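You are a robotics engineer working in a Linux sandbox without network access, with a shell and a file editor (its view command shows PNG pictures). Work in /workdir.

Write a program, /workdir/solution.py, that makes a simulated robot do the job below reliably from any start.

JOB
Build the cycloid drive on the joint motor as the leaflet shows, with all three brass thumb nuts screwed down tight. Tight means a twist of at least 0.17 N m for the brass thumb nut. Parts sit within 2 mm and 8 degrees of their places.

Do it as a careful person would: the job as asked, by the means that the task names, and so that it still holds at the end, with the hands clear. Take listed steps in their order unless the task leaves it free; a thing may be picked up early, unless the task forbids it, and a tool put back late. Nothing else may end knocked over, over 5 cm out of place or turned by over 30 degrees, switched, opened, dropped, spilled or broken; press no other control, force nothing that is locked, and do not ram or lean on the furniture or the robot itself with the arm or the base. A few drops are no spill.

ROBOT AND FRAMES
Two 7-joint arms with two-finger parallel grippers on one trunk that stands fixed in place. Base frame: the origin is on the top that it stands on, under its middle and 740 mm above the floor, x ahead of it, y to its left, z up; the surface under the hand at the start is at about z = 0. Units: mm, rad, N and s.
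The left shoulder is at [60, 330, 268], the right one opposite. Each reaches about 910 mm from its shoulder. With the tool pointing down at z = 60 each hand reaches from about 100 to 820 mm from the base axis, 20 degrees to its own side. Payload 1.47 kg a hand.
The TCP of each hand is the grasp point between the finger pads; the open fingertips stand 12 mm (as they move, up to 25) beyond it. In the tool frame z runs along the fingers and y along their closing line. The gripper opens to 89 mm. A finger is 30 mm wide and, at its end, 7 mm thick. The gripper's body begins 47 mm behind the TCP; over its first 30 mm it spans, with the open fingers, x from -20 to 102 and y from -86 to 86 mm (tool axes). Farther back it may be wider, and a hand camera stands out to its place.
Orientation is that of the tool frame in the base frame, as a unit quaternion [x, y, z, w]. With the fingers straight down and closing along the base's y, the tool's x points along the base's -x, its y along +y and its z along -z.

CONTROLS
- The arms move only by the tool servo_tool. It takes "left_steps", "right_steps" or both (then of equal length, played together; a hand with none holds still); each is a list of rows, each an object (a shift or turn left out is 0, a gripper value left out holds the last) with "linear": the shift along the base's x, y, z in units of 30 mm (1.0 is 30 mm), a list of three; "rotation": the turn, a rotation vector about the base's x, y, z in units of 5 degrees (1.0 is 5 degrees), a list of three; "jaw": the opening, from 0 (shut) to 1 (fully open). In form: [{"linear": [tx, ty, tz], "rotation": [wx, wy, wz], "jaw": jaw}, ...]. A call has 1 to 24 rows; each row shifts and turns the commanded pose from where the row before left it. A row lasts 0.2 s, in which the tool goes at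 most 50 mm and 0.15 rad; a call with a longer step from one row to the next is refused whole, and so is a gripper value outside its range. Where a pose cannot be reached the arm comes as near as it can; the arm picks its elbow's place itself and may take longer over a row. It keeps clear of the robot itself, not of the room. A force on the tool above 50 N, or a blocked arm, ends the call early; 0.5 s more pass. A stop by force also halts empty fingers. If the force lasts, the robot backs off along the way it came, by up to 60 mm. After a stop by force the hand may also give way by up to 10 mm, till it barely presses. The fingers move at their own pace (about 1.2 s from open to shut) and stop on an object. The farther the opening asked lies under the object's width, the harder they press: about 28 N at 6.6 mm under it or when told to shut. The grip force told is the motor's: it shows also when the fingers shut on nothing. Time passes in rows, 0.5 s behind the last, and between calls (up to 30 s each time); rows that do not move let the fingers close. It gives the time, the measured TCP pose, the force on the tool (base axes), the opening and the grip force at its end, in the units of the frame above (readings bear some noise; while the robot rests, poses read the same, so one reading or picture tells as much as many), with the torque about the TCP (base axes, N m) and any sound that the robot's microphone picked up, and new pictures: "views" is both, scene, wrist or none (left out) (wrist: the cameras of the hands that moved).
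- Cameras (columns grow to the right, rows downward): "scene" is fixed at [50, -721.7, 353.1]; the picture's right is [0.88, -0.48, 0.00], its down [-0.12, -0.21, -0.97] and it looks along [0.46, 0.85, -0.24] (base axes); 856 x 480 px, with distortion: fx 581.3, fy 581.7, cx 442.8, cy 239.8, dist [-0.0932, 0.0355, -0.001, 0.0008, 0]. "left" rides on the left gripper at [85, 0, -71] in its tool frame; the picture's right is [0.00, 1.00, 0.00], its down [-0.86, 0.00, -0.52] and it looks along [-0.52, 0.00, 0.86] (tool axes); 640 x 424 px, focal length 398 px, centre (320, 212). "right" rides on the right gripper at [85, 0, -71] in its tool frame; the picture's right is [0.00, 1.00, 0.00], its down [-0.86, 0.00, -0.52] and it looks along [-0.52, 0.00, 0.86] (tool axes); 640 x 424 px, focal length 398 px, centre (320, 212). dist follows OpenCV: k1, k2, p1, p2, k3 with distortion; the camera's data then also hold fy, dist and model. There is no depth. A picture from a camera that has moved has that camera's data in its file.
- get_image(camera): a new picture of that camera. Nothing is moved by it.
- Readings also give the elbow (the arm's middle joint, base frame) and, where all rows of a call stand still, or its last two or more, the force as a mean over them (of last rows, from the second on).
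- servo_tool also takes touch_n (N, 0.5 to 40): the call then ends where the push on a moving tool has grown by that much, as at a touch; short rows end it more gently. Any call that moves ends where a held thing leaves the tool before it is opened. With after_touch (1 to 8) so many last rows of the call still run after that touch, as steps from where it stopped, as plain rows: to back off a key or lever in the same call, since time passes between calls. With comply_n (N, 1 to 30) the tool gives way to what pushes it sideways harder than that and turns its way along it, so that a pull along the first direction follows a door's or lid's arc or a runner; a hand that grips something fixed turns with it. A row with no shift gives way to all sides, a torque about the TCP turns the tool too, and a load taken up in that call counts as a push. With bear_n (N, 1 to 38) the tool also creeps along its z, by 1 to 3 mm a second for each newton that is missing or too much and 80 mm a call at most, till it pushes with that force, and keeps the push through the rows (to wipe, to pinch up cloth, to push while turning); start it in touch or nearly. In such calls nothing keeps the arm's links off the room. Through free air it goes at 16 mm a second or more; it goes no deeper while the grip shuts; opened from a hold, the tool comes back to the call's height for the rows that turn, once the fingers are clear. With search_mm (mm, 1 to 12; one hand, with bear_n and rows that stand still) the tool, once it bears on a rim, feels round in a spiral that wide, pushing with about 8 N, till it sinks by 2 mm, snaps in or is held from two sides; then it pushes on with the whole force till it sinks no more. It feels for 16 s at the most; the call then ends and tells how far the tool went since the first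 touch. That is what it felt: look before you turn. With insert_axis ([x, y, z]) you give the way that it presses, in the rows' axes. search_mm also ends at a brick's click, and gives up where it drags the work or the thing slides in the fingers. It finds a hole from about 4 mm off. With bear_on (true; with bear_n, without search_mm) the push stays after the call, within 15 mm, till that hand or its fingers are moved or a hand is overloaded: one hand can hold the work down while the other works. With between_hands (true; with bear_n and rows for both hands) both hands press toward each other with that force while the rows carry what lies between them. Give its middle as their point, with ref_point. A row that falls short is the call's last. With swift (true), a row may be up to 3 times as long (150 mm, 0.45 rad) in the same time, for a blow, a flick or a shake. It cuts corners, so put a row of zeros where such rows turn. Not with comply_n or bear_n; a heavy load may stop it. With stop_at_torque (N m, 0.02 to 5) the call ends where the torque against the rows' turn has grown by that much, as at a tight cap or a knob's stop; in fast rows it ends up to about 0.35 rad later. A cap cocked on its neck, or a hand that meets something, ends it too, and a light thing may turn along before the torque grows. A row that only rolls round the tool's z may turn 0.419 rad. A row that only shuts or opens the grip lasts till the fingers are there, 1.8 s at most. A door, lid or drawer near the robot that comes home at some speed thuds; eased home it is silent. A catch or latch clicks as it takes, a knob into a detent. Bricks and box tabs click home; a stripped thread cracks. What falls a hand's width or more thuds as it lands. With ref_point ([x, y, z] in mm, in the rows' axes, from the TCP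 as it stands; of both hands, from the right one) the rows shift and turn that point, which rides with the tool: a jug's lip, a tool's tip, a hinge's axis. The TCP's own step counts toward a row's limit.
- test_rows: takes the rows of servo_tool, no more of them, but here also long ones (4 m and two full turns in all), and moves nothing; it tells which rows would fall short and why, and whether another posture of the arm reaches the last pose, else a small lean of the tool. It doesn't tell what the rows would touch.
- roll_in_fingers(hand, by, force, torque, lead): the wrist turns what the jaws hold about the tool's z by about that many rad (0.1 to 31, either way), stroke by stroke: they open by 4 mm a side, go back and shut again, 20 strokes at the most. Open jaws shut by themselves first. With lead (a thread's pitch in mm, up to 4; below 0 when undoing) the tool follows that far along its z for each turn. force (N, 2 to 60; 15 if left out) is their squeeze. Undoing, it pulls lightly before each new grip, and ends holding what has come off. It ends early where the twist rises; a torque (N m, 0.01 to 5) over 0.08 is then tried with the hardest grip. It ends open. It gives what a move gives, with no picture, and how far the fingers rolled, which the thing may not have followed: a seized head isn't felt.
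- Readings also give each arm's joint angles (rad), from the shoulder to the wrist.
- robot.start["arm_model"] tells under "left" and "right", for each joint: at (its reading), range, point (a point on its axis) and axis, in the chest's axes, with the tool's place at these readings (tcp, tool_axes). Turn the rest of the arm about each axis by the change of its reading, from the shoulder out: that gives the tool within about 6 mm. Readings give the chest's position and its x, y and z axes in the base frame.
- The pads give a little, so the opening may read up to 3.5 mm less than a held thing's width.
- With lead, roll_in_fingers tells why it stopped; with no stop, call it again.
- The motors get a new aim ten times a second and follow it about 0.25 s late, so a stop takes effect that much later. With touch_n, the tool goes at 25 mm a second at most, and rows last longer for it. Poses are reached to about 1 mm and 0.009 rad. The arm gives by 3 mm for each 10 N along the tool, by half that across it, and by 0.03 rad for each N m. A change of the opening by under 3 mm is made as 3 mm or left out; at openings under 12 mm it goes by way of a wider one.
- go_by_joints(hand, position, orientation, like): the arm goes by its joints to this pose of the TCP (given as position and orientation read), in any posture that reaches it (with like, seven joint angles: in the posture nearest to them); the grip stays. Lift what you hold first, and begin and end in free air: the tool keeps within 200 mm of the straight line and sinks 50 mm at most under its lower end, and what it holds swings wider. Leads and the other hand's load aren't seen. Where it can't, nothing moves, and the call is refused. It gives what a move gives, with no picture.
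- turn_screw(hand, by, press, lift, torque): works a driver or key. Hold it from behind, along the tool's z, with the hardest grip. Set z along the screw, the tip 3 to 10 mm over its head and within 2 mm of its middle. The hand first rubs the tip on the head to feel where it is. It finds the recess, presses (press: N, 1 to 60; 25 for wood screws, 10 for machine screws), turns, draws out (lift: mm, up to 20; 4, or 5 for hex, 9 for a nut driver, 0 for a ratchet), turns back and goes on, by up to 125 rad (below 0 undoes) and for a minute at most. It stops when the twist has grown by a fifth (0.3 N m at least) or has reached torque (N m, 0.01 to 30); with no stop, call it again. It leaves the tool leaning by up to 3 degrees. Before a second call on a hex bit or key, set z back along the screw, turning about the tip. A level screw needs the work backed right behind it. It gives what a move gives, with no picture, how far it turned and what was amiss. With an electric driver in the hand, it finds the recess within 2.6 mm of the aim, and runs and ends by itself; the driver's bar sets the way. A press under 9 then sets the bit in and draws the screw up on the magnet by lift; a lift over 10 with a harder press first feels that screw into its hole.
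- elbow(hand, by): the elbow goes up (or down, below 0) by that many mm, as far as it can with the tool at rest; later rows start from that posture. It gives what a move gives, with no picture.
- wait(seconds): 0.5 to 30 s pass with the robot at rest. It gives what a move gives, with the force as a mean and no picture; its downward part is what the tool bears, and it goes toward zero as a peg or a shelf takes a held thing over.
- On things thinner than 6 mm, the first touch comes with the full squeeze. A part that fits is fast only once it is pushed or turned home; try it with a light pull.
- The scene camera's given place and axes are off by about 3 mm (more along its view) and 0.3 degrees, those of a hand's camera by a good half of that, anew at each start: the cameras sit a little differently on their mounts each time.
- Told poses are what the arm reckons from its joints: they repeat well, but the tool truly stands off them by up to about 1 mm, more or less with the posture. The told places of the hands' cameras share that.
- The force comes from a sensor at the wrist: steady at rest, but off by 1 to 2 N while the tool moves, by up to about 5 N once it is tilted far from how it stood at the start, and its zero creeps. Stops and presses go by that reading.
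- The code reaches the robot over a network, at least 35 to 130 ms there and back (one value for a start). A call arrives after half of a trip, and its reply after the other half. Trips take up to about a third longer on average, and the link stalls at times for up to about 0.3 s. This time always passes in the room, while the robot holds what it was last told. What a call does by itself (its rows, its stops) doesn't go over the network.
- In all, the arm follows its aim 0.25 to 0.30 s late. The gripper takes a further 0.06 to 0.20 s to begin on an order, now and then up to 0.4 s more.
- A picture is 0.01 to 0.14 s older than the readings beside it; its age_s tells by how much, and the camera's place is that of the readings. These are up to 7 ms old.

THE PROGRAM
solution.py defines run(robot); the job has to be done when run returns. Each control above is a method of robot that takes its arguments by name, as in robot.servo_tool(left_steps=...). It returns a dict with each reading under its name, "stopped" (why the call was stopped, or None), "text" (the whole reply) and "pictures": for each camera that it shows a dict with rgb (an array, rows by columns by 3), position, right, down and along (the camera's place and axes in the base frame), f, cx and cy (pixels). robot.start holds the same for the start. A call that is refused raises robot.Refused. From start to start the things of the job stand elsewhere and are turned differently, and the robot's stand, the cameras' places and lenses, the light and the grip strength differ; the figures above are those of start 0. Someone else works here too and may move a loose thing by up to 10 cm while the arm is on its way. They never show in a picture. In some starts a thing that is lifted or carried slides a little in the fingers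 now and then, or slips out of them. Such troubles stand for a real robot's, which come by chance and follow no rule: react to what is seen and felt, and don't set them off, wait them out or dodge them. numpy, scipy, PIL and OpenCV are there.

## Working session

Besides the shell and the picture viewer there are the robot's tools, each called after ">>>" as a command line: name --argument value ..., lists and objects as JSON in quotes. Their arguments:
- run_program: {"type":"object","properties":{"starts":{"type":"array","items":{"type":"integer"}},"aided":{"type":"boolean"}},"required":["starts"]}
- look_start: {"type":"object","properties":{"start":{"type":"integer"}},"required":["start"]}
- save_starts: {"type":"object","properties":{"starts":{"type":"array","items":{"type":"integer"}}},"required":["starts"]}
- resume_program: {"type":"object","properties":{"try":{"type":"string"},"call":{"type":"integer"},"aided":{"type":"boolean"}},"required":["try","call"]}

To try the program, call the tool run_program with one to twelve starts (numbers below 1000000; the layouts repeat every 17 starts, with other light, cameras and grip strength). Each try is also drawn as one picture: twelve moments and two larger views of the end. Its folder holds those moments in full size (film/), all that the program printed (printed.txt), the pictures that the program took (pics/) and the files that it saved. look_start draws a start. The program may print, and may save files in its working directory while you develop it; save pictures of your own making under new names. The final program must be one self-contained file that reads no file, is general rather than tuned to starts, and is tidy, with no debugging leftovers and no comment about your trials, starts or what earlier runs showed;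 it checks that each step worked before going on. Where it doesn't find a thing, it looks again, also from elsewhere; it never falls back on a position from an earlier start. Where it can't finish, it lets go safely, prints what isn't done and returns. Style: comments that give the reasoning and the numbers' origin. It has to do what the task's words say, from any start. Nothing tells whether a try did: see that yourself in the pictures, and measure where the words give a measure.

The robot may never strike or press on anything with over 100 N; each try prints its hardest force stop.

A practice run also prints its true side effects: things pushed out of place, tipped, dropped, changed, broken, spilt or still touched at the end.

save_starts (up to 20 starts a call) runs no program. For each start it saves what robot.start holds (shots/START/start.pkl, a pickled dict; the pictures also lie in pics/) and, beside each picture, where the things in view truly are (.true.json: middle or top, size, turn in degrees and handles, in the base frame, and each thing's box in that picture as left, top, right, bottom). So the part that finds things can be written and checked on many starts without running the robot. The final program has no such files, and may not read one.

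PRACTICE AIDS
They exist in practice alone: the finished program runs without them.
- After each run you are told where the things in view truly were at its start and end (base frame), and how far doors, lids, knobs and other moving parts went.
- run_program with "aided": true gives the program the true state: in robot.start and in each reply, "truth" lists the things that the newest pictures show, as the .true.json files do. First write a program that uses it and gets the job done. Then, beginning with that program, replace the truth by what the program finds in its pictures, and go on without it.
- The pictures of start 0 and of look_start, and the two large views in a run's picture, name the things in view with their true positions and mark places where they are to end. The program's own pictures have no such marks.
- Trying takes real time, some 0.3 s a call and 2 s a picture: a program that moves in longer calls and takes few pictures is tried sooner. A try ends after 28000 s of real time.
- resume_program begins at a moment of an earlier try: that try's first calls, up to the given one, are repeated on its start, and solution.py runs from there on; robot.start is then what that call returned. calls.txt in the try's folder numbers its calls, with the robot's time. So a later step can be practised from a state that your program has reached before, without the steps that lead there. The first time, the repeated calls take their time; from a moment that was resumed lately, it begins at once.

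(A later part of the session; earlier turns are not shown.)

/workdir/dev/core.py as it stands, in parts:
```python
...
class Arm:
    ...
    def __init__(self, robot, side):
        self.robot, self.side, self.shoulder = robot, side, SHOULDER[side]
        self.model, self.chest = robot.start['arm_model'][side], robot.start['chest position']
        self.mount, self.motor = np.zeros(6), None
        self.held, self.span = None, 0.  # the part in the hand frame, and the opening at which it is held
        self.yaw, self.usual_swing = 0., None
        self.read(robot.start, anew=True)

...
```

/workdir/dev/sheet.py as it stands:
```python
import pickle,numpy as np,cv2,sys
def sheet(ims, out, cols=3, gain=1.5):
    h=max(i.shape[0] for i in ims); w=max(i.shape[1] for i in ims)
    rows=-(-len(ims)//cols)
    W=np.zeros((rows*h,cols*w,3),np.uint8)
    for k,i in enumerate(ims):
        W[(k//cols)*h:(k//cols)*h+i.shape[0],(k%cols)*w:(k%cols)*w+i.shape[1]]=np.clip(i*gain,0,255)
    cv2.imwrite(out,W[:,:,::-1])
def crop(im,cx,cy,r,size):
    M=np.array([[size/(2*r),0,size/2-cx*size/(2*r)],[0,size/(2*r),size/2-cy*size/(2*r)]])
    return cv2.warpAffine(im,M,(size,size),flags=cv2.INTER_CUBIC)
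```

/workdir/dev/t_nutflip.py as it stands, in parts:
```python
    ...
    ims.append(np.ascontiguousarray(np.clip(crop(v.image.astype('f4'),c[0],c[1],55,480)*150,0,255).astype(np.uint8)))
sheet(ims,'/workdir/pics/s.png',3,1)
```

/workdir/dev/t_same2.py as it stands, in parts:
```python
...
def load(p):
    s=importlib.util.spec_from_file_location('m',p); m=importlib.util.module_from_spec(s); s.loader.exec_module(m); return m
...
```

>>> run_program --starts '[109,110,111,112,113,114,115,116,117,118,119,120]'

```text
start 109: the program ran to its end; ended at 1585 s after 792 calls; force stops 0; side effects: none; picture: runs/047_start109/film.png
truly, at the start (base frame, mm): bronze roller middle [513.0, 153.0, 7.0], turned 140.0 degrees; bronze roller middle [154.0, 377.0, 7.0], turned -79.0 degrees; bronze roller middle [417.0, 346.0, 7.0], turned 89.0 degrees; bronze roller middle [234.0, 119.0, 7.0], turned 41.0 degrees; bronze roller middle [316.0, 421.0, 7.0], turned 105.0 degrees; bronze roller middle [449.0, 231.0, 7.0], turned -173.0 degrees; bronze roller middle [158.0, 63.0, 7.0], turned 61.0 degrees; bronze roller middle [505.0, 92.0, 7.0], turned -112.0 degrees; small bearing middle [459.0, 20.0, 7.0], turned 28.0 degrees; large bearing middle [382.0, -236.0, 5.0], turned -10.0 degrees; lobed disc middle [501.0, -83.0, 9.0], turned 169.0 degrees; output hub middle [400.0, -108.0, 25.0], turned 35.0 degrees; three-armed cover middle [246.0, -39.0, 9.0], turned -100.0 degrees; brass thumb nut middle [463.0, 287.0, 7.0], turned -166.0 degrees; brass thumb nut middle [505.0, 6.0, 7.0], turned 107.0 degrees; brass thumb nut middle [297.0, 303.0, 7.0], turned 42.0 degrees
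truly, at the end (base frame, mm): bronze roller middle [307.0, 158.0, 53.0], turned -81.0 degrees; bronze roller middle [363.0, 101.0, 53.0], turned 99.0 degrees; bronze roller middle [375.0, 130.0, 53.0], turned -155.0 degrees; bronze roller middle [335.0, 90.0, 53.0], turned 52.0 degrees; bronze roller middle [295.0, 130.0, 53.0], turned 54.0 degrees; large bearing middle [335.0, 130.0, 74.0], turned -10.0 degrees; lobed disc middle [336.0, 128.0, 55.0], turned -142.0 degrees; output hub middle [335.0, 130.0, 73.0], turned 64.0 degrees; three-armed cover middle [350.0, 130.0, 80.0], turned -90.0 degrees; brass thumb nut middle [304.0, 184.0, 83.0], turned 142.0 degrees; brass thumb nut middle [304.0, 75.0, 83.0], turned 98.0 degrees; brass thumb nut middle [398.0, 130.0, 83.0], turned -10.0 degrees; cycloid drive leaflet middle [664.0, 130.0, 133.0], turned -90.0 degrees
The drive is built and its three nuts are tight.

start 110: the program ran to its end; ended at 1659 s after 844 calls; force stops 0; side effects: none; picture: runs/047_start110/film.png
truly, at the start (base frame, mm): bronze roller middle [361.0, 112.0, 7.0], turned -8.0 degrees; bronze roller middle [179.0, 27.0, 7.0], turned -47.0 degrees; bronze roller middle [219.0, 186.0, 7.0], turned -169.0 degrees; bronze roller middle [278.0, 171.0, 7.0], turned 146.0 degrees; bronze roller middle [191.0, -46.0, 7.0], turned 39.0 degrees; bronze roller middle [212.0, -7.0, 7.0], turned 81.0 degrees; bronze roller middle [418.0, 314.0, 7.0], turned -123.0 degrees; bronze roller middle [318.0, 129.0, 7.0], turned 51.0 degrees; small bearing middle [480.0, -165.0, 7.0], turned -70.0 degrees; large bearing middle [235.0, -295.0, 5.0], turned 107.0 degrees; lobed disc middle [494.0, -40.0, 9.0], turned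 -179.0 degrees; output hub middle [123.0, -213.0, 25.0], turned 66.0 degrees; three-armed cover middle [398.0, -293.0, 9.0], turned -36.0 degrees; brass thumb nut middle [377.0, -136.0, 7.0], turned -143.0 degrees; brass thumb nut middle [190.0, 269.0, 7.0], turned 32.0 degrees; brass thumb nut middle [306.0, 225.0, 7.0], turned 3.0 degrees
truly, at the end (base frame, mm): bronze roller middle [363.0, 8.0, 53.0], turned -28.0 degrees; bronze roller middle [295.0, -20.0, 53.0], turned -56.0 degrees; bronze roller middle [335.0, -60.0, 53.0], turned -147.0 degrees; bronze roller middle [307.0, -48.0, 53.0], turned 93.0 degrees; bronze roller middle [375.0, -20.0, 53.0], turned 46.0 degrees; bronze roller middle [363.0, -48.0, 53.0], turned -100.0 degrees; bronze roller middle [306.0, 8.0, 53.0], turned 156.0 degrees; large bearing middle [335.0, -20.0, 74.0], turned 129.0 degrees; lobed disc middle [335.0, -24.0, 55.0], turned 117.0 degrees; output hub middle [335.0, -20.0, 73.0], turned 66.0 degrees; three-armed cover middle [327.0, -7.0, 80.0], turned 30.0 degrees; brass thumb nut middle [398.0, -20.0, 83.0], turned -72.0 degrees; brass thumb nut middle [304.0, -75.0, 83.0], turned -18.0 degrees; brass thumb nut middle [303.0, 35.0, 83.0], turned -92.0 degrees
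The drive is built and its three nuts are tight.

start 111: the program ran to its end; ended at 1914 s after 992 calls; force stops 0; side effects: none; picture: runs/047_start111/film.png
truly, at the start (base frame, mm): bronze roller middle [286.0, -186.0, 7.0], turned -135.0 degrees; bronze roller middle [183.0, 246.0, 7.0], turned 90.0 degrees; bronze roller middle [283.0, 81.0, 7.0], turned 161.0 degrees; bronze roller middle [436.0, 47.0, 7.0], turned -27.0 degrees; bronze roller middle [522.0, -46.0, 7.0], turned 87.0 degrees; bronze roller middle [149.0, 239.0, 7.0], turned -121.0 degrees; bronze roller middle [233.0, 250.0, 7.0], turned -108.0 degrees; bronze roller middle [299.0, 304.0, 7.0], turned -176.0 degrees; small bearing middle [326.0, -372.0, 7.0], turned 36.0 degrees; large bearing middle [215.0, -81.0, 5.0], turned -64.0 degrees; lobed disc middle [158.0, 38.0, 9.0], turned -93.0 degrees; output hub middle [147.0, -242.0, 25.0], turned 176.0 degrees; three-armed cover middle [421.0, -329.0, 9.0], turned -85.0 degrees; brass thumb nut middle [380.0, 209.0, 7.0], turned 148.0 degrees; brass thumb nut middle [514.0, 38.0, 7.0], turned -135.0 degrees; brass thumb nut middle [460.0, -91.0, 7.0], turned -94.0 degrees
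truly, at the end (base frame, mm): bronze roller middle [375.0, -70.0, 53.0], turned -158.0 degrees; bronze roller middle [306.0, -98.0, 53.0], turned 42.0 degrees; bronze roller middle [364.0, -42.0, 53.0], turned -49.0 degrees; bronze roller middle [306.0, -42.0, 53.0], turned 160.0 degrees; bronze roller middle [335.0, -110.0, 53.0], turned -84.0 degrees; bronze roller middle [295.0, -70.0, 53.0], turned -159.0 degrees; bronze roller middle [364.0, -98.0, 53.0], turned 56.0 degrees; large bearing middle [335.0, -70.0, 74.0], turned 33.0 degrees; lobed disc middle [335.0, -72.0, 55.0], turned -89.0 degrees; output hub middle [335.0, -70.0, 73.0], turned 168.0 degrees; three-armed cover middle [351.0, -70.0, 80.0], turned -90.0 degrees; brass thumb nut middle [303.0, -125.0, 83.0], turned 80.0 degrees; brass thumb nut middle [303.0, -16.0, 83.0], turned 15.0 degrees; brass thumb nut middle [398.0, -70.0, 83.0], turned -34.0 degrees
The drive is built and its three nuts are tight.

start 112: the program ran to its end; ended at 1406 s after 753 calls; force stops 0; side effects: none; picture: runs/047_start112/film.png
truly, at the start (base frame, mm): bronze roller middle [290.0, 248.0, 7.0], turned 171.0 degrees; bronze roller middle [388.0, 290.0, 7.0], turned -88.0 degrees; bronze roller middle [335.0, 340.0, 7.0], turned 146.0 degrees; bronze roller middle [328.0, 465.0, 7.0], turned 103.0 degrees; bronze roller middle [176.0, 21.0, 7.0], turned 165.0 degrees; bronze roller middle [187.0, 318.0, 7.0], turned 63.0 degrees; large bearing middle [163.0, -91.0, 5.0], turned -59.0 degrees; lobed disc middle [86.0, -200.0, 9.0], turned -9.0 degrees; output hub middle [439.0, 23.0, 25.0], turned -67.0 degrees; three-armed cover middle [340.0, -152.0, 9.0], turned 34.0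 degrees; brass thumb nut middle [457.0, 123.0, 7.0], turned 66.0 degrees; brass thumb nut middle [161.0, 95.0, 7.0], turned -116.0 degrees; brass thumb nut middle [271.0, 372.0, 7.0], turned 150.0 degrees; cycloid drive leaflet middle [609.0, 98.0, 133.0], turned -93.0 degrees
truly, at the end (base frame, mm): bronze roller middle [285.0, 120.0, 53.0], turned 149.0 degrees; bronze roller middle [257.0, 108.0, 53.0], turned -12.0 degrees; bronze roller middle [285.0, 40.0, 53.0], turned 124.0 degrees; bronze roller middle [313.0, 52.0, 53.0], turned 111.0 degrees; bronze roller middle [313.0, 108.0, 53.0], turned 97.0 degrees; bronze roller middle [245.0, 80.0, 53.0], turned 135.0 degrees; bronze roller middle [325.0, 80.0, 53.0], turned 75.0 degrees; bronze roller middle [257.0, 51.0, 53.0], turned -20.0 degrees; large bearing middle [285.0, 80.0, 74.0], turned -59.0 degrees; lobed disc middle [285.0, 76.0, 55.0], turned 64.0 degrees; output hub middle [285.0, 80.0, 73.0], turned -38.0 degrees; three-armed cover middle [277.0, 93.0, 80.0], turned 30.0 degrees; brass thumb nut middle [254.0, 134.0, 83.0], turned 131.0 degrees; brass thumb nut middle [348.0, 80.0, 83.0], turned 138.0 degrees; brass thumb nut middle [254.0, 25.0, 83.0], turned 52.0 degrees; cycloid drive leaflet middle [609.0, 98.0, 133.0], turned -93.0 degrees
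The drive is built and its three nuts are tight.

start 113: the program ran to its end; ended at 1472 s after 745 calls; force stops 0; side effects: none; picture: runs/047_start113/film.png
truly, at the start (base frame, mm): bronze roller middle [364.0, 208.0, 7.0], turned -11.0 degrees; bronze roller middle [210.0, 3.0, 7.0], turned -70.0 degrees; bronze roller middle [453.0, 74.0, 7.0], turned 84.0 degrees; bronze roller middle [164.0, 288.0, 7.0], turned 116.0 degrees; bronze roller middle [388.0, -136.0, 7.0], turned -157.0 degrees; bronze roller middle [433.0, 153.0, 7.0], turned 140.0 degrees; bronze roller middle [272.0, 277.0, 7.0], turned -14.0 degrees; bronze roller middle [405.0, 203.0, 7.0], turned 24.0 degrees; small bearing middle [146.0, 20.0, 7.0], turned 179.0 degrees; large bearing middle [167.0, -57.0, 5.0], turned 150.0 degrees; lobed disc middle [295.0, -185.0, 9.0], turned 78.0 degrees; output hub middle [157.0, -246.0, 25.0], turned 108.0 degrees; three-armed cover middle [545.0, -267.0, 9.0], turned 19.0 degrees; brass thumb nut middle [351.0, 130.0, 7.0], turned -42.0 degrees; brass thumb nut middle [404.0, 303.0, 7.0], turned -98.0 degrees; brass thumb nut middle [427.0, 256.0, 7.0], turned -38.0 degrees
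truly, at the end (base frame, mm): bronze roller middle [295.0, -20.0, 53.0], turned -78.0 degrees; bronze roller middle [375.0, -20.0, 53.0], turned -137.0 degrees; bronze roller middle [363.0, -48.0, 53.0], turned 168.0 degrees; bronze roller middle [364.0, 8.0, 53.0], turned -90.0 degrees; bronze roller middle [307.0, 9.0, 53.0], turned 64.0 degrees; bronze roller middle [335.0, -60.0, 53.0], turned -21.0 degrees; bronze roller middle [307.0, -48.0, 53.0], turned -36.0 degrees; large bearing middle [335.0, -20.0, 74.0], turned 128.0 degrees; lobed disc middle [335.0, -24.0, 55.0], turned 117.0 degrees; output hub middle [335.0, -20.0, 73.0], turned 116.0 degrees; three-armed cover middle [327.0, -7.0, 80.0], turned 31.0 degrees; brass thumb nut middle [398.0, -20.0, 83.0], turned -79.0 degrees; brass thumb nut middle [304.0, 34.0, 83.0], turned -175.0 degrees; brass thumb nut middle [303.0, -75.0, 83.0], turned -5.0 degrees; cycloid drive leaflet middle [630.0, 74.0, 133.0], turned -92.0 degrees
The drive is built and its three nuts are tight.

start 114: the program ran to its end; ended at 1561 s after 798 calls; force stops 0; side effects: none; picture: runs/047_start114/film.png
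truly, at the start (base frame, mm): bronze roller middle [417.0, 260.0, 7.0], turned -24.0 degrees; bronze roller middle [312.0, 120.0, 7.0], turned -155.0 degrees; bronze roller middle [267.0, 91.0, 7.0], turned -158.0 degrees; bronze roller middle [495.0, 372.0, 7.0], turned 143.0 degrees; bronze roller middle [209.0, 362.0, 7.0], turned 113.0 degrees; bronze roller middle [444.0, -99.0, 7.0], turned 76.0 degrees; bronze roller middle [162.0, 182.0, 7.0], turned -133.0 degrees; bronze roller middle [351.0, 426.0, 7.0], turned 135.0 degrees; small bearing middle [86.0, -27.0, 7.0], turned 41.0 degrees; large bearing middle [169.0, 24.0, 5.0], turned 65.0 degrees; lobed disc middle [443.0, 32.0, 9.0], turned -87.0 degrees; output hub middle [160.0, -224.0, 25.0], turned 165.0 degrees; three-armed cover middle [336.0, -223.0, 9.0], turned 84.0 degrees; brass thumb nut middle [350.0, 248.0, 7.0], turned 38.0 degrees; brass thumb nut middle [371.0, 151.0, 7.0], turned 80.0 degrees; brass thumb nut middle [251.0, 242.0, 7.0], turned -25.0 degrees
truly, at the end (base frame, mm): bronze roller middle [245.0, -20.0, 53.0], turned -91.0 degrees; bronze roller middle [313.0, 9.0, 53.0], turned -162.0 degrees; bronze roller middle [325.0, -20.0, 53.0], turned 128.0 degrees; bronze roller middle [285.0, -60.0, 53.0], turned 54.0 degrees; bronze roller middle [257.0, -49.0, 53.0], turned 46.0 degrees; bronze roller middle [285.0, 20.0, 53.0], turned 23.0 degrees; bronze roller middle [257.0, 8.0, 53.0], turned 149.0 degrees; bronze roller middle [313.0, -49.0, 53.0], turned 158.0 degrees; large bearing middle [285.0, -20.0, 74.0], turned -33.0 degrees; lobed disc middle [284.0, -22.0, 55.0], turned -39.0 degrees; output hub middle [285.0, -20.0, 73.0], turned -142.0 degrees; three-armed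 cover middle [277.0, -34.0, 80.0], turned 150.0 degrees; brass thumb nut middle [253.0, -75.0, 83.0], turned -31.0 degrees; brass thumb nut middle [348.0, -20.0, 83.0], turned 35.0 degrees; brass thumb nut middle [254.0, 35.0, 83.0], turned -88.0 degrees
The drive is built and its three nuts are tight.

start 115: the program ran to its end; ended at 1408 s after 815 calls; force stops 0; side effects: none; picture: runs/047_start115/film.png
truly, at the start (base frame, mm): bronze roller middle [229.0, 239.0, 7.0], turned 33.0 degrees; bronze roller middle [406.0, -196.0, 7.0], turned -73.0 degrees; bronze roller middle [397.0, 27.0, 7.0], turned -38.0 degrees; bronze roller middle [442.0, 121.0, 7.0], turned 74.0 degrees; bronze roller middle [226.0, -145.0, 7.0], turned 162.0 degrees; bronze roller middle [305.0, 168.0, 7.0], turned -155.0 degrees; bronze roller middle [345.0, 205.0, 7.0], turned 18.0 degrees; bronze roller middle [125.0, 135.0, 7.0], turned 129.0 degrees; small bearing middle [152.0, 3.0, 7.0], turned -133.0 degrees; large bearing middle [253.0, 50.0, 5.0], turned -134.0 degrees; lobed disc middle [487.0, -63.0, 9.0], turned 62.0 degrees; output hub middle [495.0, -290.0, 25.0], turned -57.0 degrees; three-armed cover middle [286.0, -241.0, 9.0], turned -174.0 degrees; brass thumb nut middle [157.0, 58.0, 7.0], turned 35.0 degrees; brass thumb nut middle [299.0, 227.0, 7.0], turned 91.0 degrees; brass thumb nut middle [447.0, 304.0, 7.0], turned 85.0 degrees
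truly, at the end (base frame, mm): bronze roller middle [364.0, -98.0, 53.0], turned -63.0 degrees; bronze roller middle [335.0, -30.0, 53.0], turned -80.0 degrees; bronze roller middle [375.0, -70.0, 53.0], turned -128.0 degrees; bronze roller middle [363.0, -42.0, 53.0], turned -146.0 degrees; bronze roller middle [295.0, -70.0, 53.0], turned 151.0 degrees; bronze roller middle [335.0, -110.0, 53.0], turned 152.0 degrees; large bearing middle [335.0, -70.0, 74.0], turned -164.0 degrees; lobed disc middle [336.0, -74.0, 55.0], turned 116.0 degrees; output hub middle [335.0, -70.0, 73.0], turned 13.0 degrees; three-armed cover middle [327.0, -84.0, 80.0], turned 150.0 degrees; brass thumb nut middle [398.0, -70.0, 83.0], turned -28.0 degrees; brass thumb nut middle [304.0, -15.0, 83.0], turned 45.0 degrees; brass thumb nut middle [304.0, -125.0, 83.0], turned -30.0 degrees
The drive is built and its three nuts are tight.

start 116: the program ran to its end; ended at 1643 s after 902 calls; force stops 0; side effects: none; picture: runs/047_start116/film.png
truly, at the start (base frame, mm): bronze roller middle [480.0, 116.0, 7.0], turned -147.0 degrees; bronze roller middle [128.0, 241.0, 7.0], turned 34.0 degrees; bronze roller middle [150.0, -46.0, 7.0], turned -59.0 degrees; bronze roller middle [249.0, 259.0, 7.0], turned 40.0 degrees; bronze roller middle [177.0, 237.0, 7.0], turned 52.0 degrees; bronze roller middle [201.0, -127.0, 7.0], turned -84.0 degrees; bronze roller middle [203.0, 84.0, 7.0], turned 100.0 degrees; bronze roller middle [363.0, 223.0, 7.0], turned 51.0 degrees; small bearing middle [167.0, 10.0, 7.0], turned 27.0 degrees; large bearing middle [187.0, -345.0, 5.0], turned 75.0 degrees; lobed disc middle [83.0, -140.0, 9.0], turned -91.0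 degrees; output hub middle [350.0, -266.0, 25.0], turned -111.0 degrees; three-armed cover middle [414.0, -65.0, 9.0], turned 61.0 degrees; brass thumb nut middle [385.0, 88.0, 7.0], turned -84.0 degrees; brass thumb nut middle [318.0, 262.0, 7.0], turned 69.0 degrees; brass thumb nut middle [242.0, 132.0, 7.0], turned -153.0 degrees
truly, at the end (base frame, mm): bronze roller middle [257.0, -42.0, 53.0], turned 93.0 degrees; bronze roller middle [314.0, -99.0, 53.0], turned -79.0 degrees; bronze roller middle [313.0, -42.0, 53.0], turned -37.0 degrees; bronze roller middle [285.0, -110.0, 53.0], turned 39.0 degrees; bronze roller middle [257.0, -98.0, 53.0], turned 24.0 degrees; bronze roller middle [325.0, -70.0, 53.0], turned 141.0 degrees; bronze roller middle [285.0, -30.0, 53.0], turned 15.0 degrees; bronze roller middle [245.0, -70.0, 53.0], turned -16.0 degrees; large bearing middle [285.0, -70.0, 74.0], turned 125.0 degrees; lobed disc middle [284.0, -72.0, 55.0], turned -37.0 degrees; output hub middle [285.0, -70.0, 73.0], turned -89.0 degrees; three-armed cover middle [277.0, -57.0, 80.0], turned 30.0 degrees; brass thumb nut middle [348.0, -70.0, 83.0], turned -129.0 degrees; brass thumb nut middle [253.0, -125.0, 83.0], turned -14.0 degrees; brass thumb nut middle [253.0, -16.0, 83.0], turned 169.0 degrees; cycloid drive leaflet middle [614.0, -136.0, 133.0], turned -89.0 degrees
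The drive is built and its three nuts are tight.

start 117: the program ran to its end; ended at 1392 s after 705 calls; force stops 0; side effects: none; picture: runs/047_start117/film.png
truly, at the start (base frame, mm): bronze roller middle [440.0, 46.0, 7.0], turned 155.0 degrees; bronze roller middle [562.0, 344.0, 7.0], turned 116.0 degrees; bronze roller middle [437.0, 408.0, 7.0], turned -35.0 degrees; bronze roller middle [344.0, 260.0, 7.0], turned 118.0 degrees; bronze roller middle [441.0, 110.0, 7.0], turned -166.0 degrees; bronze roller middle [394.0, 249.0, 7.0], turned -65.0 degrees; bronze roller middle [277.0, 483.0, 7.0], turned -99.0 degrees; small bearing middle [478.0, -8.0, 7.0], turned 13.0 degrees; large bearing middle [377.0, -107.0, 5.0], turned -30.0 degrees; lobed disc middle [212.0, -53.0, 9.0], turned 162.0 degrees; output hub middle [284.0, -158.0, 25.0], turned -24.0 degrees; three-armed cover middle [455.0, -242.0, 9.0], turned 159.0 degrees; brass thumb nut middle [295.0, 277.0, 7.0], turned -165.0 degrees; brass thumb nut middle [383.0, 424.0, 7.0], turned -76.0 degrees; brass thumb nut middle [266.0, 424.0, 7.0], turned 41.0 degrees; cycloid drive leaflet middle [636.0, 82.0, 133.0], turned -95.0 degrees
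truly, at the end (base frame, mm): bronze roller middle [295.0, 80.0, 53.0], turned -31.0 degrees; bronze roller middle [364.0, 108.0, 53.0], turned 132.0 degrees; bronze roller middle [335.0, 40.0, 53.0], turned -40.0 degrees; bronze roller middle [307.0, 109.0, 53.0], turned 28.0 degrees; bronze roller middle [375.0, 80.0, 53.0], turned -174.0 degrees; bronze roller middle [363.0, 51.0, 53.0], turned -92.0 degrees; large bearing middle [335.0, 80.0, 74.0], turned -8.0 degrees; lobed disc middle [336.0, 77.0, 55.0], turned 168.0 degrees; output hub middle [335.0, 80.0, 73.0], turned -39.0 degrees; three-armed cover middle [327.0, 67.0, 80.0], turned 150.0 degrees; brass thumb nut middle [398.0, 80.0, 83.0], turned 149.0 degrees; brass thumb nut middle [303.0, 135.0, 83.0], turned -151.0 degrees; brass thumb nut middle [303.0, 25.0, 83.0], turned -68.0 degrees; cycloid drive leaflet middle [636.0, 82.0, 133.0], turned -95.0 degrees
The drive is built and its three nuts are tight.

start 118: the program ran to its end; ended at 1353 s after 668 calls; force stops 0; side effects: none; picture: runs/047_start118/film.png
truly, at the start (base frame, mm): bronze roller middle [409.0, 46.0, 7.0], turned 67.0 degrees; bronze roller middle [246.0, 265.0, 7.0], turned 33.0 degrees; bronze roller middle [365.0, 129.0, 7.0], turned 121.0 degrees; bronze roller middle [400.0, 123.0, 7.0], turned -152.0 degrees; bronze roller middle [293.0, 108.0, 7.0], turned 3.0 degrees; bronze roller middle [373.0, 53.0, 7.0], turned 10.0 degrees; bronze roller middle [201.0, 16.0, 7.0], turned 90.0 degrees; bronze roller middle [520.0, 43.0, 7.0], turned -154.0 degrees; small bearing middle [206.0, -135.0, 7.0], turned -44.0 degrees; large bearing middle [179.0, -239.0, 5.0], turned 169.0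 degrees; lobed disc middle [329.0, -267.0, 9.0], turned -43.0 degrees; output hub middle [508.0, -76.0, 25.0], turned -37.0 degrees; three-armed cover middle [476.0, -285.0, 9.0], turned -98.0 degrees; brass thumb nut middle [148.0, -39.0, 7.0], turned -5.0 degrees; brass thumb nut middle [341.0, 211.0, 7.0], turned 142.0 degrees; brass thumb nut middle [421.0, 242.0, 7.0], turned 160.0 degrees
truly, at the end (base frame, mm): bronze roller middle [363.0, -42.0, 53.0], turned 60.0 degrees; bronze roller middle [363.0, -98.0, 53.0], turned -79.0 degrees; bronze roller middle [295.0, -70.0, 53.0], turned 53.0 degrees; bronze roller middle [306.0, -98.0, 53.0], turned 163.0 degrees; bronze roller middle [307.0, -42.0, 53.0], turned -57.0 degrees; bronze roller middle [375.0, -70.0, 53.0], turned 33.0 degrees; bronze roller middle [335.0, -30.0, 53.0], turned 113.0 degrees; bronze roller middle [335.0, -110.0, 53.0], turned -56.0 degrees; large bearing middle [335.0, -70.0, 74.0], turned 132.0 degrees; lobed disc middle [334.0, -73.0, 55.0], turned 14.0 degrees; output hub middle [335.0, -70.0, 73.0], turned -38.0 degrees; three-armed cover middle [351.0, -70.0, 80.0], turned -90.0 degrees; brass thumb nut middle [398.0, -70.0, 83.0], turned -67.0 degrees; brass thumb nut middle [303.0, -16.0, 83.0], turned 94.0 degrees; brass thumb nut middle [303.0, -125.0, 83.0], turned -113.0 degrees
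The drive is built and its three nuts are tight.

start 119: the program ran to its end; ended at 1418 s after 642 calls; force stops 0; side effects: none; picture: runs/047_start119/film.png
truly, at the start (base frame, mm): bronze roller middle [397.0, 255.0, 7.0], turned -110.0 degrees; bronze roller middle [221.0, 187.0, 7.0], turned 36.0 degrees; bronze roller middle [553.0, 265.0, 7.0], turned 132.0 degrees; bronze roller middle [392.0, 136.0, 7.0], turned -126.0 degrees; bronze roller middle [360.0, 454.0, 7.0], turned 80.0 degrees; bronze roller middle [363.0, 354.0, 7.0], turned -90.0 degrees; bronze roller middle [425.0, 188.0, 7.0], turned -5.0 degrees; small bearing middle [266.0, -175.0, 7.0], turned 74.0 degrees; large bearing middle [488.0, 17.0, 5.0], turned -72.0 degrees; lobed disc middle [332.0, -166.0, 9.0], turned -86.0 degrees; output hub middle [174.0, -219.0, 25.0], turned 143.0 degrees; three-armed cover middle [471.0, -170.0, 9.0], turned -89.0 degrees; brass thumb nut middle [198.0, -113.0, 7.0], turned 128.0 degrees; brass thumb nut middle [421.0, 374.0, 7.0], turned -65.0 degrees; brass thumb nut middle [262.0, 131.0, 7.0], turned -130.0 degrees; cycloid drive leaflet middle [657.0, -69.0, 133.0], turned -88.0 degrees
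truly, at the end (base frame, mm): bronze roller middle [307.0, 58.0, 53.0], turned -28.0 degrees; bronze roller middle [335.0, 70.0, 53.0], turned 42.0 degrees; bronze roller middle [307.0, 2.0, 53.0], turned 101.0 degrees; bronze roller middle [295.0, 30.0, 53.0], turned 51.0 degrees; bronze roller middle [364.0, 2.0, 53.0], turned 102.0 degrees; bronze roller middle [335.0, -10.0, 53.0], turned -113.0 degrees; bronze roller middle [363.0, 59.0, 53.0], turned -27.0 degrees; large bearing middle [335.0, 30.0, 74.0], turned -58.0 degrees; lobed disc middle [335.0, 28.0, 55.0], turned -89.0 degrees; output hub middle [335.0, 30.0, 73.0], turned 116.0 degrees; three-armed cover middle [351.0, 30.0, 80.0], turned -89.0 degrees; brass thumb nut middle [304.0, 85.0, 83.0], turned 133.0 degrees; brass thumb nut middle [304.0, -25.0, 83.0], turned -140.0 degrees; brass thumb nut middle [398.0, 30.0, 83.0], turned 146.0 degrees
The drive is built and its three nuts are tight.

start 120: the program ran to its end; ended at 1407 s after 813 calls; force stops 0; side effects: none; picture: runs/047_start120/film.png
truly, at the start (base frame, mm): bronze roller middle [448.0, 132.0, 7.0], turned -132.0 degrees; bronze roller middle [381.0, 278.0, 7.0], turned -77.0 degrees; bronze roller middle [196.0, 221.0, 7.0], turned -14.0 degrees; bronze roller middle [323.0, 224.0, 7.0], turned -44.0 degrees; bronze roller middle [523.0, 53.0, 7.0], turned -118.0 degrees; bronze roller middle [491.0, -8.0, 7.0], turned -136.0 degrees; bronze roller middle [277.0, 272.0, 7.0], turned 82.0 degrees; bronze roller middle [470.0, 45.0, 7.0], turned 144.0 degrees; small bearing middle [141.0, 55.0, 7.0], turned -31.0 degrees; large bearing middle [136.0, -182.0, 5.0], turned 144.0 degrees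; lobed disc middle [347.0, -124.0, 9.0], turned -70.0 degrees; output hub middle [331.0, -236.0, 25.0], turned 86.0 degrees; three-armed cover middle [474.0, -185.0, 9.0], turned -94.0 degrees; brass thumb nut middle [277.0, 149.0, 7.0], turned -88.0 degrees; brass thumb nut middle [315.0, 416.0, 7.0], turned 179.0 degrees; brass thumb nut middle [208.0, 93.0, 7.0], turned -30.0 degrees
truly, at the end (base frame, mm): bronze roller middle [363.0, 58.0, 53.0], turned -139.0 degrees; bronze roller middle [363.0, 2.0, 53.0], turned -25.0 degrees; bronze roller middle [307.0, 2.0, 53.0], turned -34.0 degrees; bronze roller middle [295.0, 30.0, 53.0], turned -111.0 degrees; bronze roller middle [307.0, 58.0, 53.0], turned -59.0 degrees; bronze roller middle [335.0, -10.0, 53.0], turned 60.0 degrees; bronze roller middle [375.0, 30.0, 53.0], turned 99.0 degrees; large bearing middle [334.0, 30.0, 74.0], turned 139.0 degrees; lobed disc middle [334.0, 26.0, 55.0], turned 13.0 degrees; output hub middle [335.0, 30.0, 73.0], turned 117.0 degrees; three-armed cover middle [350.0, 30.0, 80.0], turned -90.0 degrees; brass thumb nut middle [398.0, 30.0, 83.0], turned -120.0 degrees; brass thumb nut middle [303.0, -25.0, 83.0], turned 88.0 degrees; brass thumb nut middle [304.0, 85.0, 83.0], turned -38.0 degrees
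The drive is built and its three nuts are tight.
```

```bash
cd /workdir/runs; ls 047_start111 047_start111/film; ls 047_start111/pics | head -5; ls 047_start111/pics | wc -l; grep -n "roll_in" 047_start111/calls.txt | cut -c1-200 | head -20; grep -c . 047_start111/calls.txt; cut -d' ' -f4- 047_start111/calls.txt | sort | uniq -c | sort -rn | head
```

```text
047_start111:
calls.txt
film
film.png
pics
printed.txt
solution.py

047_start111/film:
00_0s.png
01_50s.png
02_111s.png
03_159s.png
04_249s.png
05_388s.png
06_594s.png
07_782s.png
08_965s.png
09_1191s.png
10_1514s.png
11_1914s.png
000_left.json
000_left.png
000_right.json
000_right.png
000_scene.json
304
777:777 1040.6 s roll_in_fingers
778:778 1106.2 s roll_in_fingers
780:780 1144.1 s roll_in_fingers
782:782 1191.3 s roll_in_fingers
949:949 1514.2 s roll_in_fingers
950:950 1581.2 s roll_in_fingers
952:952 1619.4 s roll_in_fingers
954:954 1657.7 s roll_in_fingers
980:980 1764.6 s roll_in_fingers
982:982 1830.6 s roll_in_fingers
984:984 1868.8 s roll_in_fingers
985:985 1902.0 s roll_in_fingers
992
    429 servo_tool
    237 test_rows
    149 wait
    149 get_image
     16 go_by_joints
     12 roll_in_fingers
```

View /workdir/runs/047_start111/film.png

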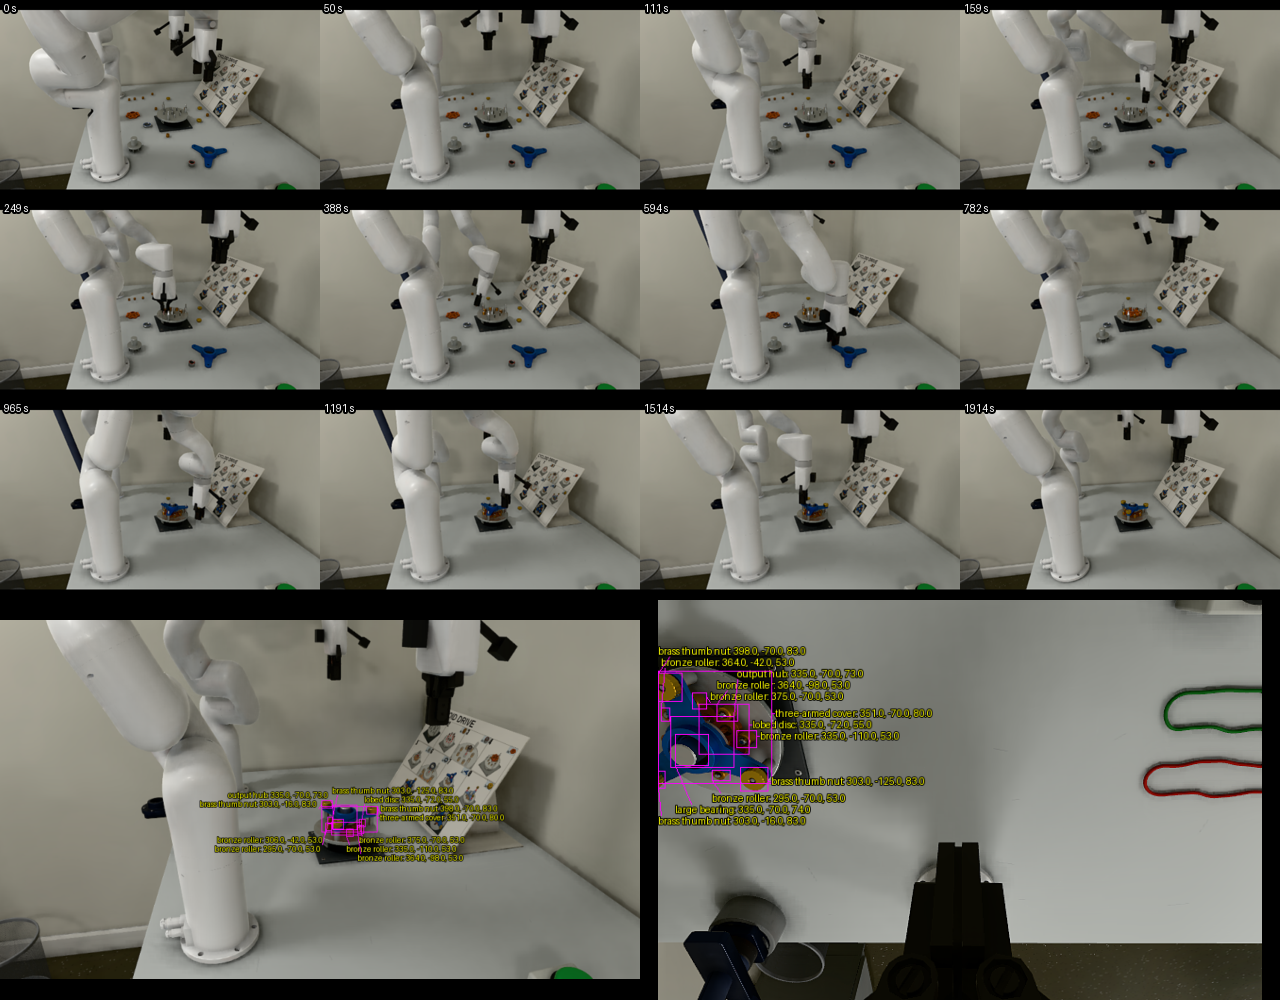

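```bash
cd /workdir/dev; cat ../runs/047_start111/pics/000_left.json | head -c 600; echo; ls ../runs/047_start111/pics | sed -n 7,14p; cat > t_audit.py <<'E'
import json,glob,sys,os,numpy as np,cv2
from sheet import *
ims=[]
for d in sorted(glob.glob(f'/workdir/runs/{sys.argv[1]}_start*')):
    calls=[l.split() for l in open(d+'/calls.txt')]; gi=[int(c[0]) for c in calls if c[3]=='get_image']
    fs=sorted(glob.glob(d+'/pics/*.json'))[3:]; J=[json.load(open(f)) for f in fs]
    assert len(gi)==len(J),(len(gi),len(J))
    z=np.array([j['position'][2] for j in J])
    sits=[k for k in range(len(J)) if abs(z[k]-221)<2 or abs(z[k]-241)<2]
    ev=[]
    for k in range(17,len(J)):
        if z[k]>380 and z[k-1]<380:
            seq=[c[3][0] for c in calls[gi[k-1]:gi[k]]]
            ev.append((calls[gi[k-1]-1][1],round(z[k-1]),''.join(seq)[:14]))
    print(os.path.basename(d),len(sits),ev)
    im=cv2.imread(fs[sits[8]][:-4]+'png')[:330,140:500,::-1].copy(); cv2.putText(im,d[-3:],(3,16),0,.6,(255,255,0)); ims.append(im)
sheet(ims,'/workdir/pics/s.png',4,1)
E
python3 t_audit.py 047
```

```text
{"position": [299.1, 71.6, 387.2], "right": [0.0013, 1.0, -0.0004], "down": [0.856, -0.0008, 0.5169], "along": [0.5169, -0.001, -0.856], "f": 397.7, "cx": 320.0, "cy": 212.0, "age_s": 0.034}
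009_left.json
009_left.png
012_left.json
012_left.png
016_left.json
016_left.png
019_left.json
019_left.png
047_start109 16 [('283.5', 115, 'tssgswg'), ('509.2', 98, 'stsssstssgswg'), ('584.2', 115, 'tstsssgswg')]
047_start110 16 [('124.0', 142, 'ssgswg'), ('1087.0', 145, 'stssstsssgswg')]
047_start111 16 [('685.6', 121, 'sstswg'), ('807.4', 122, 'ssgstsswg'), ('1298.7', 116, 'ssgstswg'), ('1411.9', 263, 'ssgstswg')]
047_start112 16 []
047_start113 16 [('651.7', 262, 'stststsswg')]
047_start114 16 []
047_start115 16 []
047_start116 16 [('195.0', 114, 'tststsswg'), ('702.9', 151, 'stssststssgswg')]
047_start117 16 []
047_start118 16 []
047_start119 16 []
047_start120 16 []
```

View /workdir/pics/s.png

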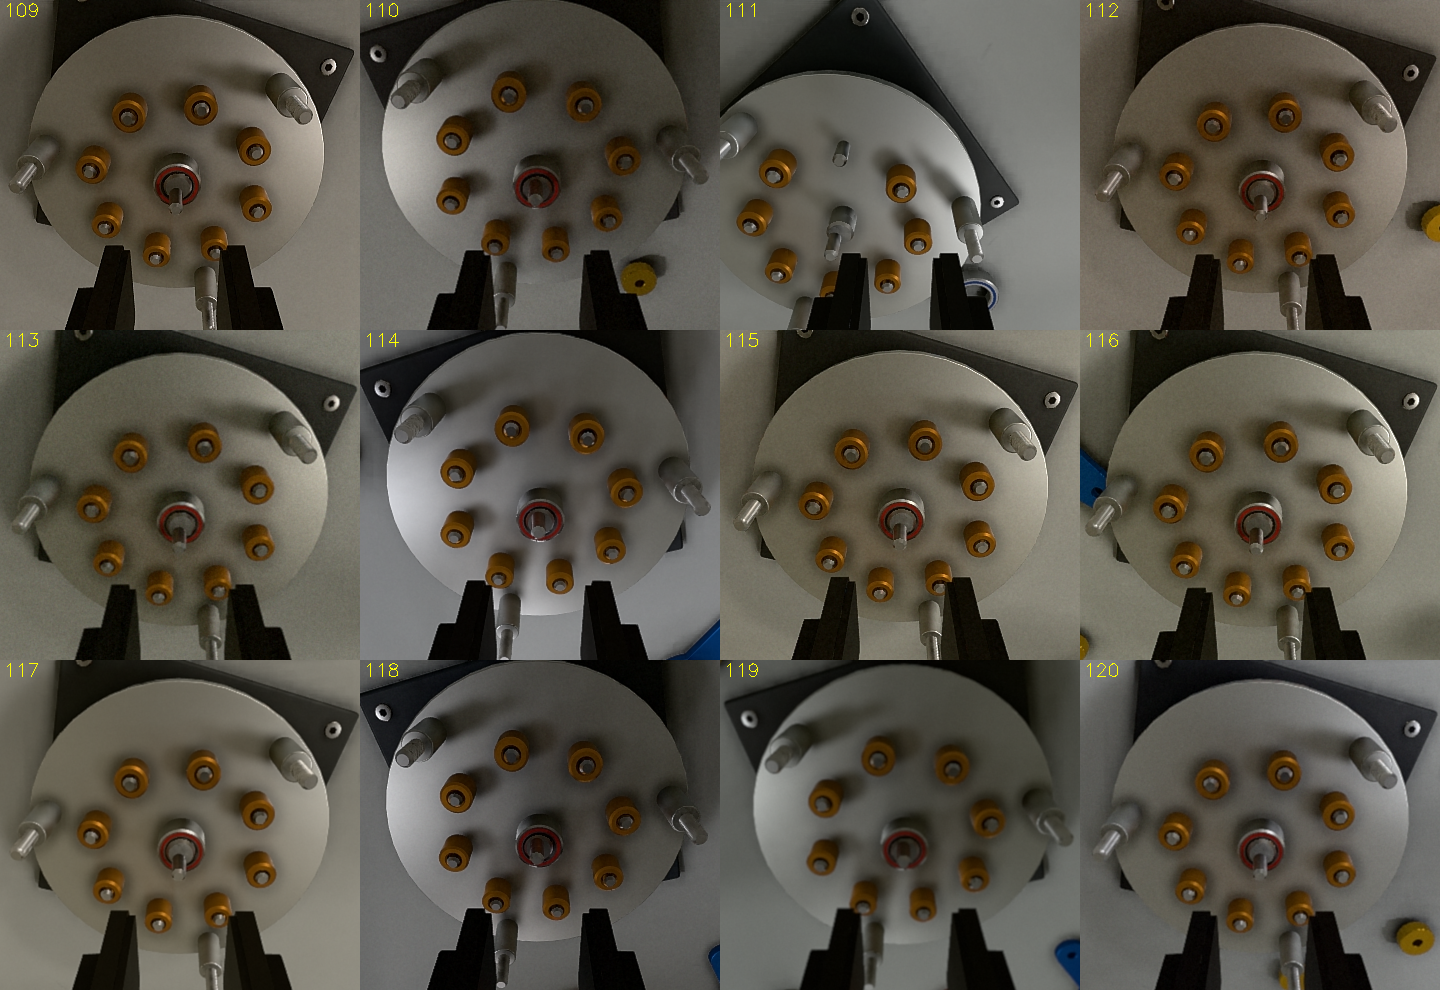

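```bash
cd /workdir/dev; cat > t_audit2.py <<'E'
import json,glob,sys,os,numpy as np,cv2
from sheet import *
ims=[]
for d in sorted(glob.glob(f'/workdir/runs/{sys.argv[1]}_start*')):
    calls=[l.split() for l in open(d+'/calls.txt')]; gi=[int(c[0]) for c in calls if c[3]=='get_image']
    fs=sorted(glob.glob(d+'/pics/*.json'))[3:]; J=[json.load(open(f)) for f in fs]
    z=np.array([j['position'][2] for j in J])
    for k in range(17,len(J)):
        if z[k]>380 and z[k-1]<380:
            im=cv2.resize(cv2.imread(fs[k-1][:-4]+'png')[:,:,::-1].copy(),(320,212)); cv2.putText(im,d[-3:]+' '+calls[gi[k-1]-1][1]+' '+''.join(c[3][0] for c in calls[gi[k-1]:gi[k]])[:12],(3,16),0,.5,(255,255,0)); ims.append(im)
sheet(ims,'/workdir/pics/s2.png',4,1)
E
python3 t_audit2.py 047
```

```text
(no output)
```

View /workdir/pics/s2.png

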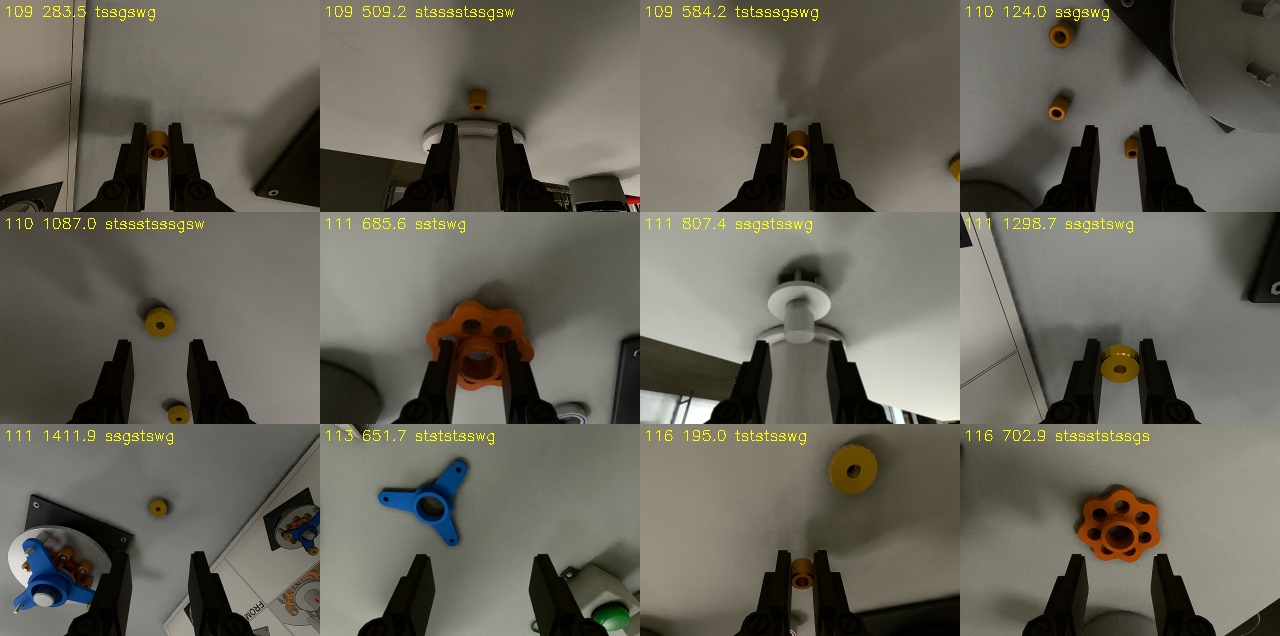

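```bash
cd /workdir/dev; ls ../runs/047_start111/pics | grep -c "^1[0-9][0-9][0-9]_"; cat > t_audit3.py <<'E'
import json,glob,sys,os,numpy as np,cv2
from sheet import *
d='/workdir/runs/047_start111'; ims=[]
calls=[l.split() for l in open(d+'/calls.txt')]; gi=[int(c[0]) for c in calls if c[3]=='get_image']
fs=sorted(glob.glob(d+'/pics/*.json'),key=lambda f:int(os.path.basename(f).split('_')[0]))[3:]
z=np.array([json.load(open(f))['position'][2] for f in fs])
def tile(k,tag):
    im=cv2.resize(cv2.imread(fs[k][:-4]+'png')[:,:,::-1].copy(),(320,212)); cv2.putText(im,tag+' '+calls[gi[k]-1][1]+' '+''.join(c[3][0] for c in calls[gi[k]:gi[min(k+1,len(gi)-1)]])[:12],(3,16),0,.5,(255,255,0)); return im
sits=[k for k in range(len(fs)) if abs(z[k]-221)<2 or abs(z[k]-241)<2]; print(len(sits))
ims=[tile(k,'check') for k in sits[7:]]+[tile(k-1,'before survey') for k in range(17,len(fs)) if z[k]>380 and z[k-1]<380]
sheet(ims,'/workdir/pics/s.png',4,1)
E
python3 t_audit3.py; for d in ../runs/047_*; do ls $d/pics | grep -c "^1[0-9][0-9][0-9]_"; done | tr '\n' ' '
```

```text
16
16
0 0 16 0 0 0 0 0 0 0 0 0 
```

View /workdir/pics/s.png

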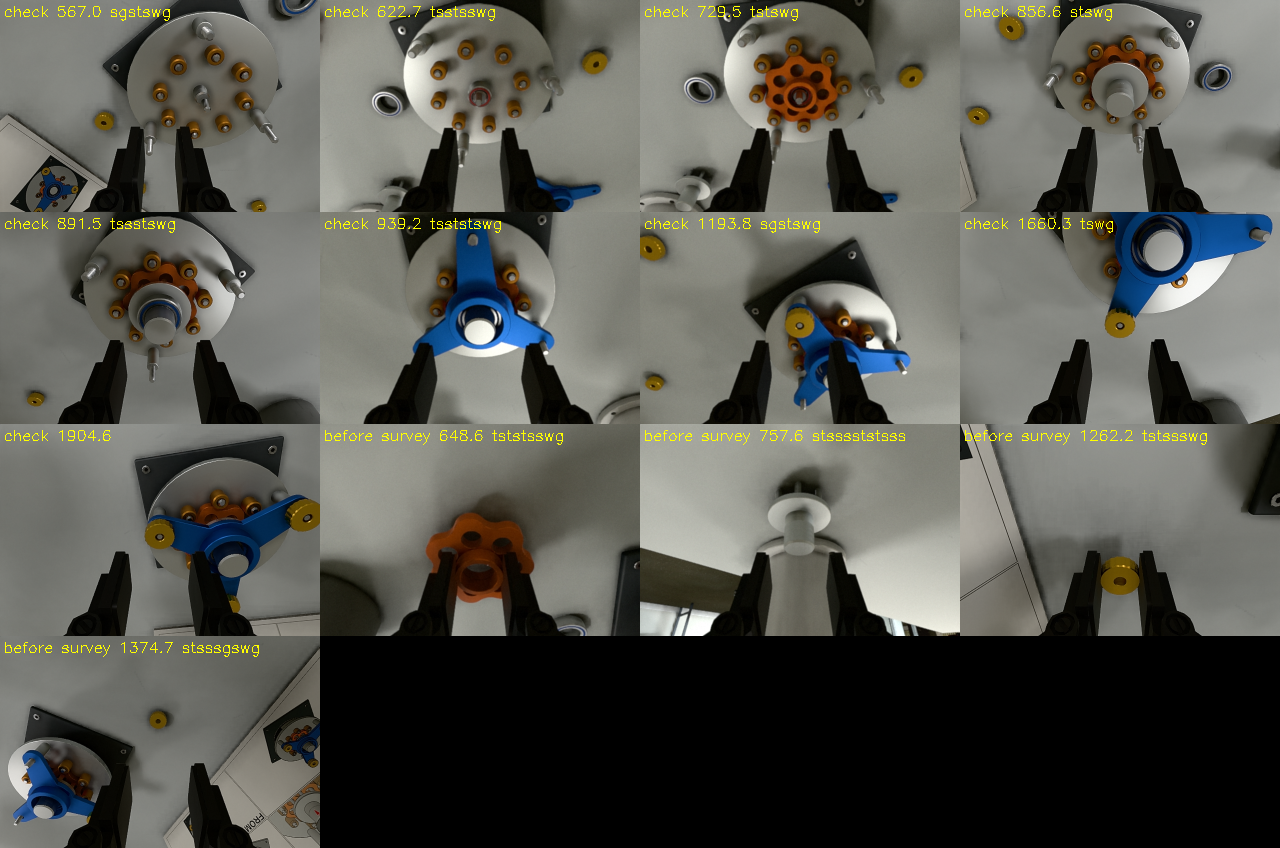

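```bash
cd /workdir; cmp solution.py dev/old/core_047.py && echo same
```

```text
same
```

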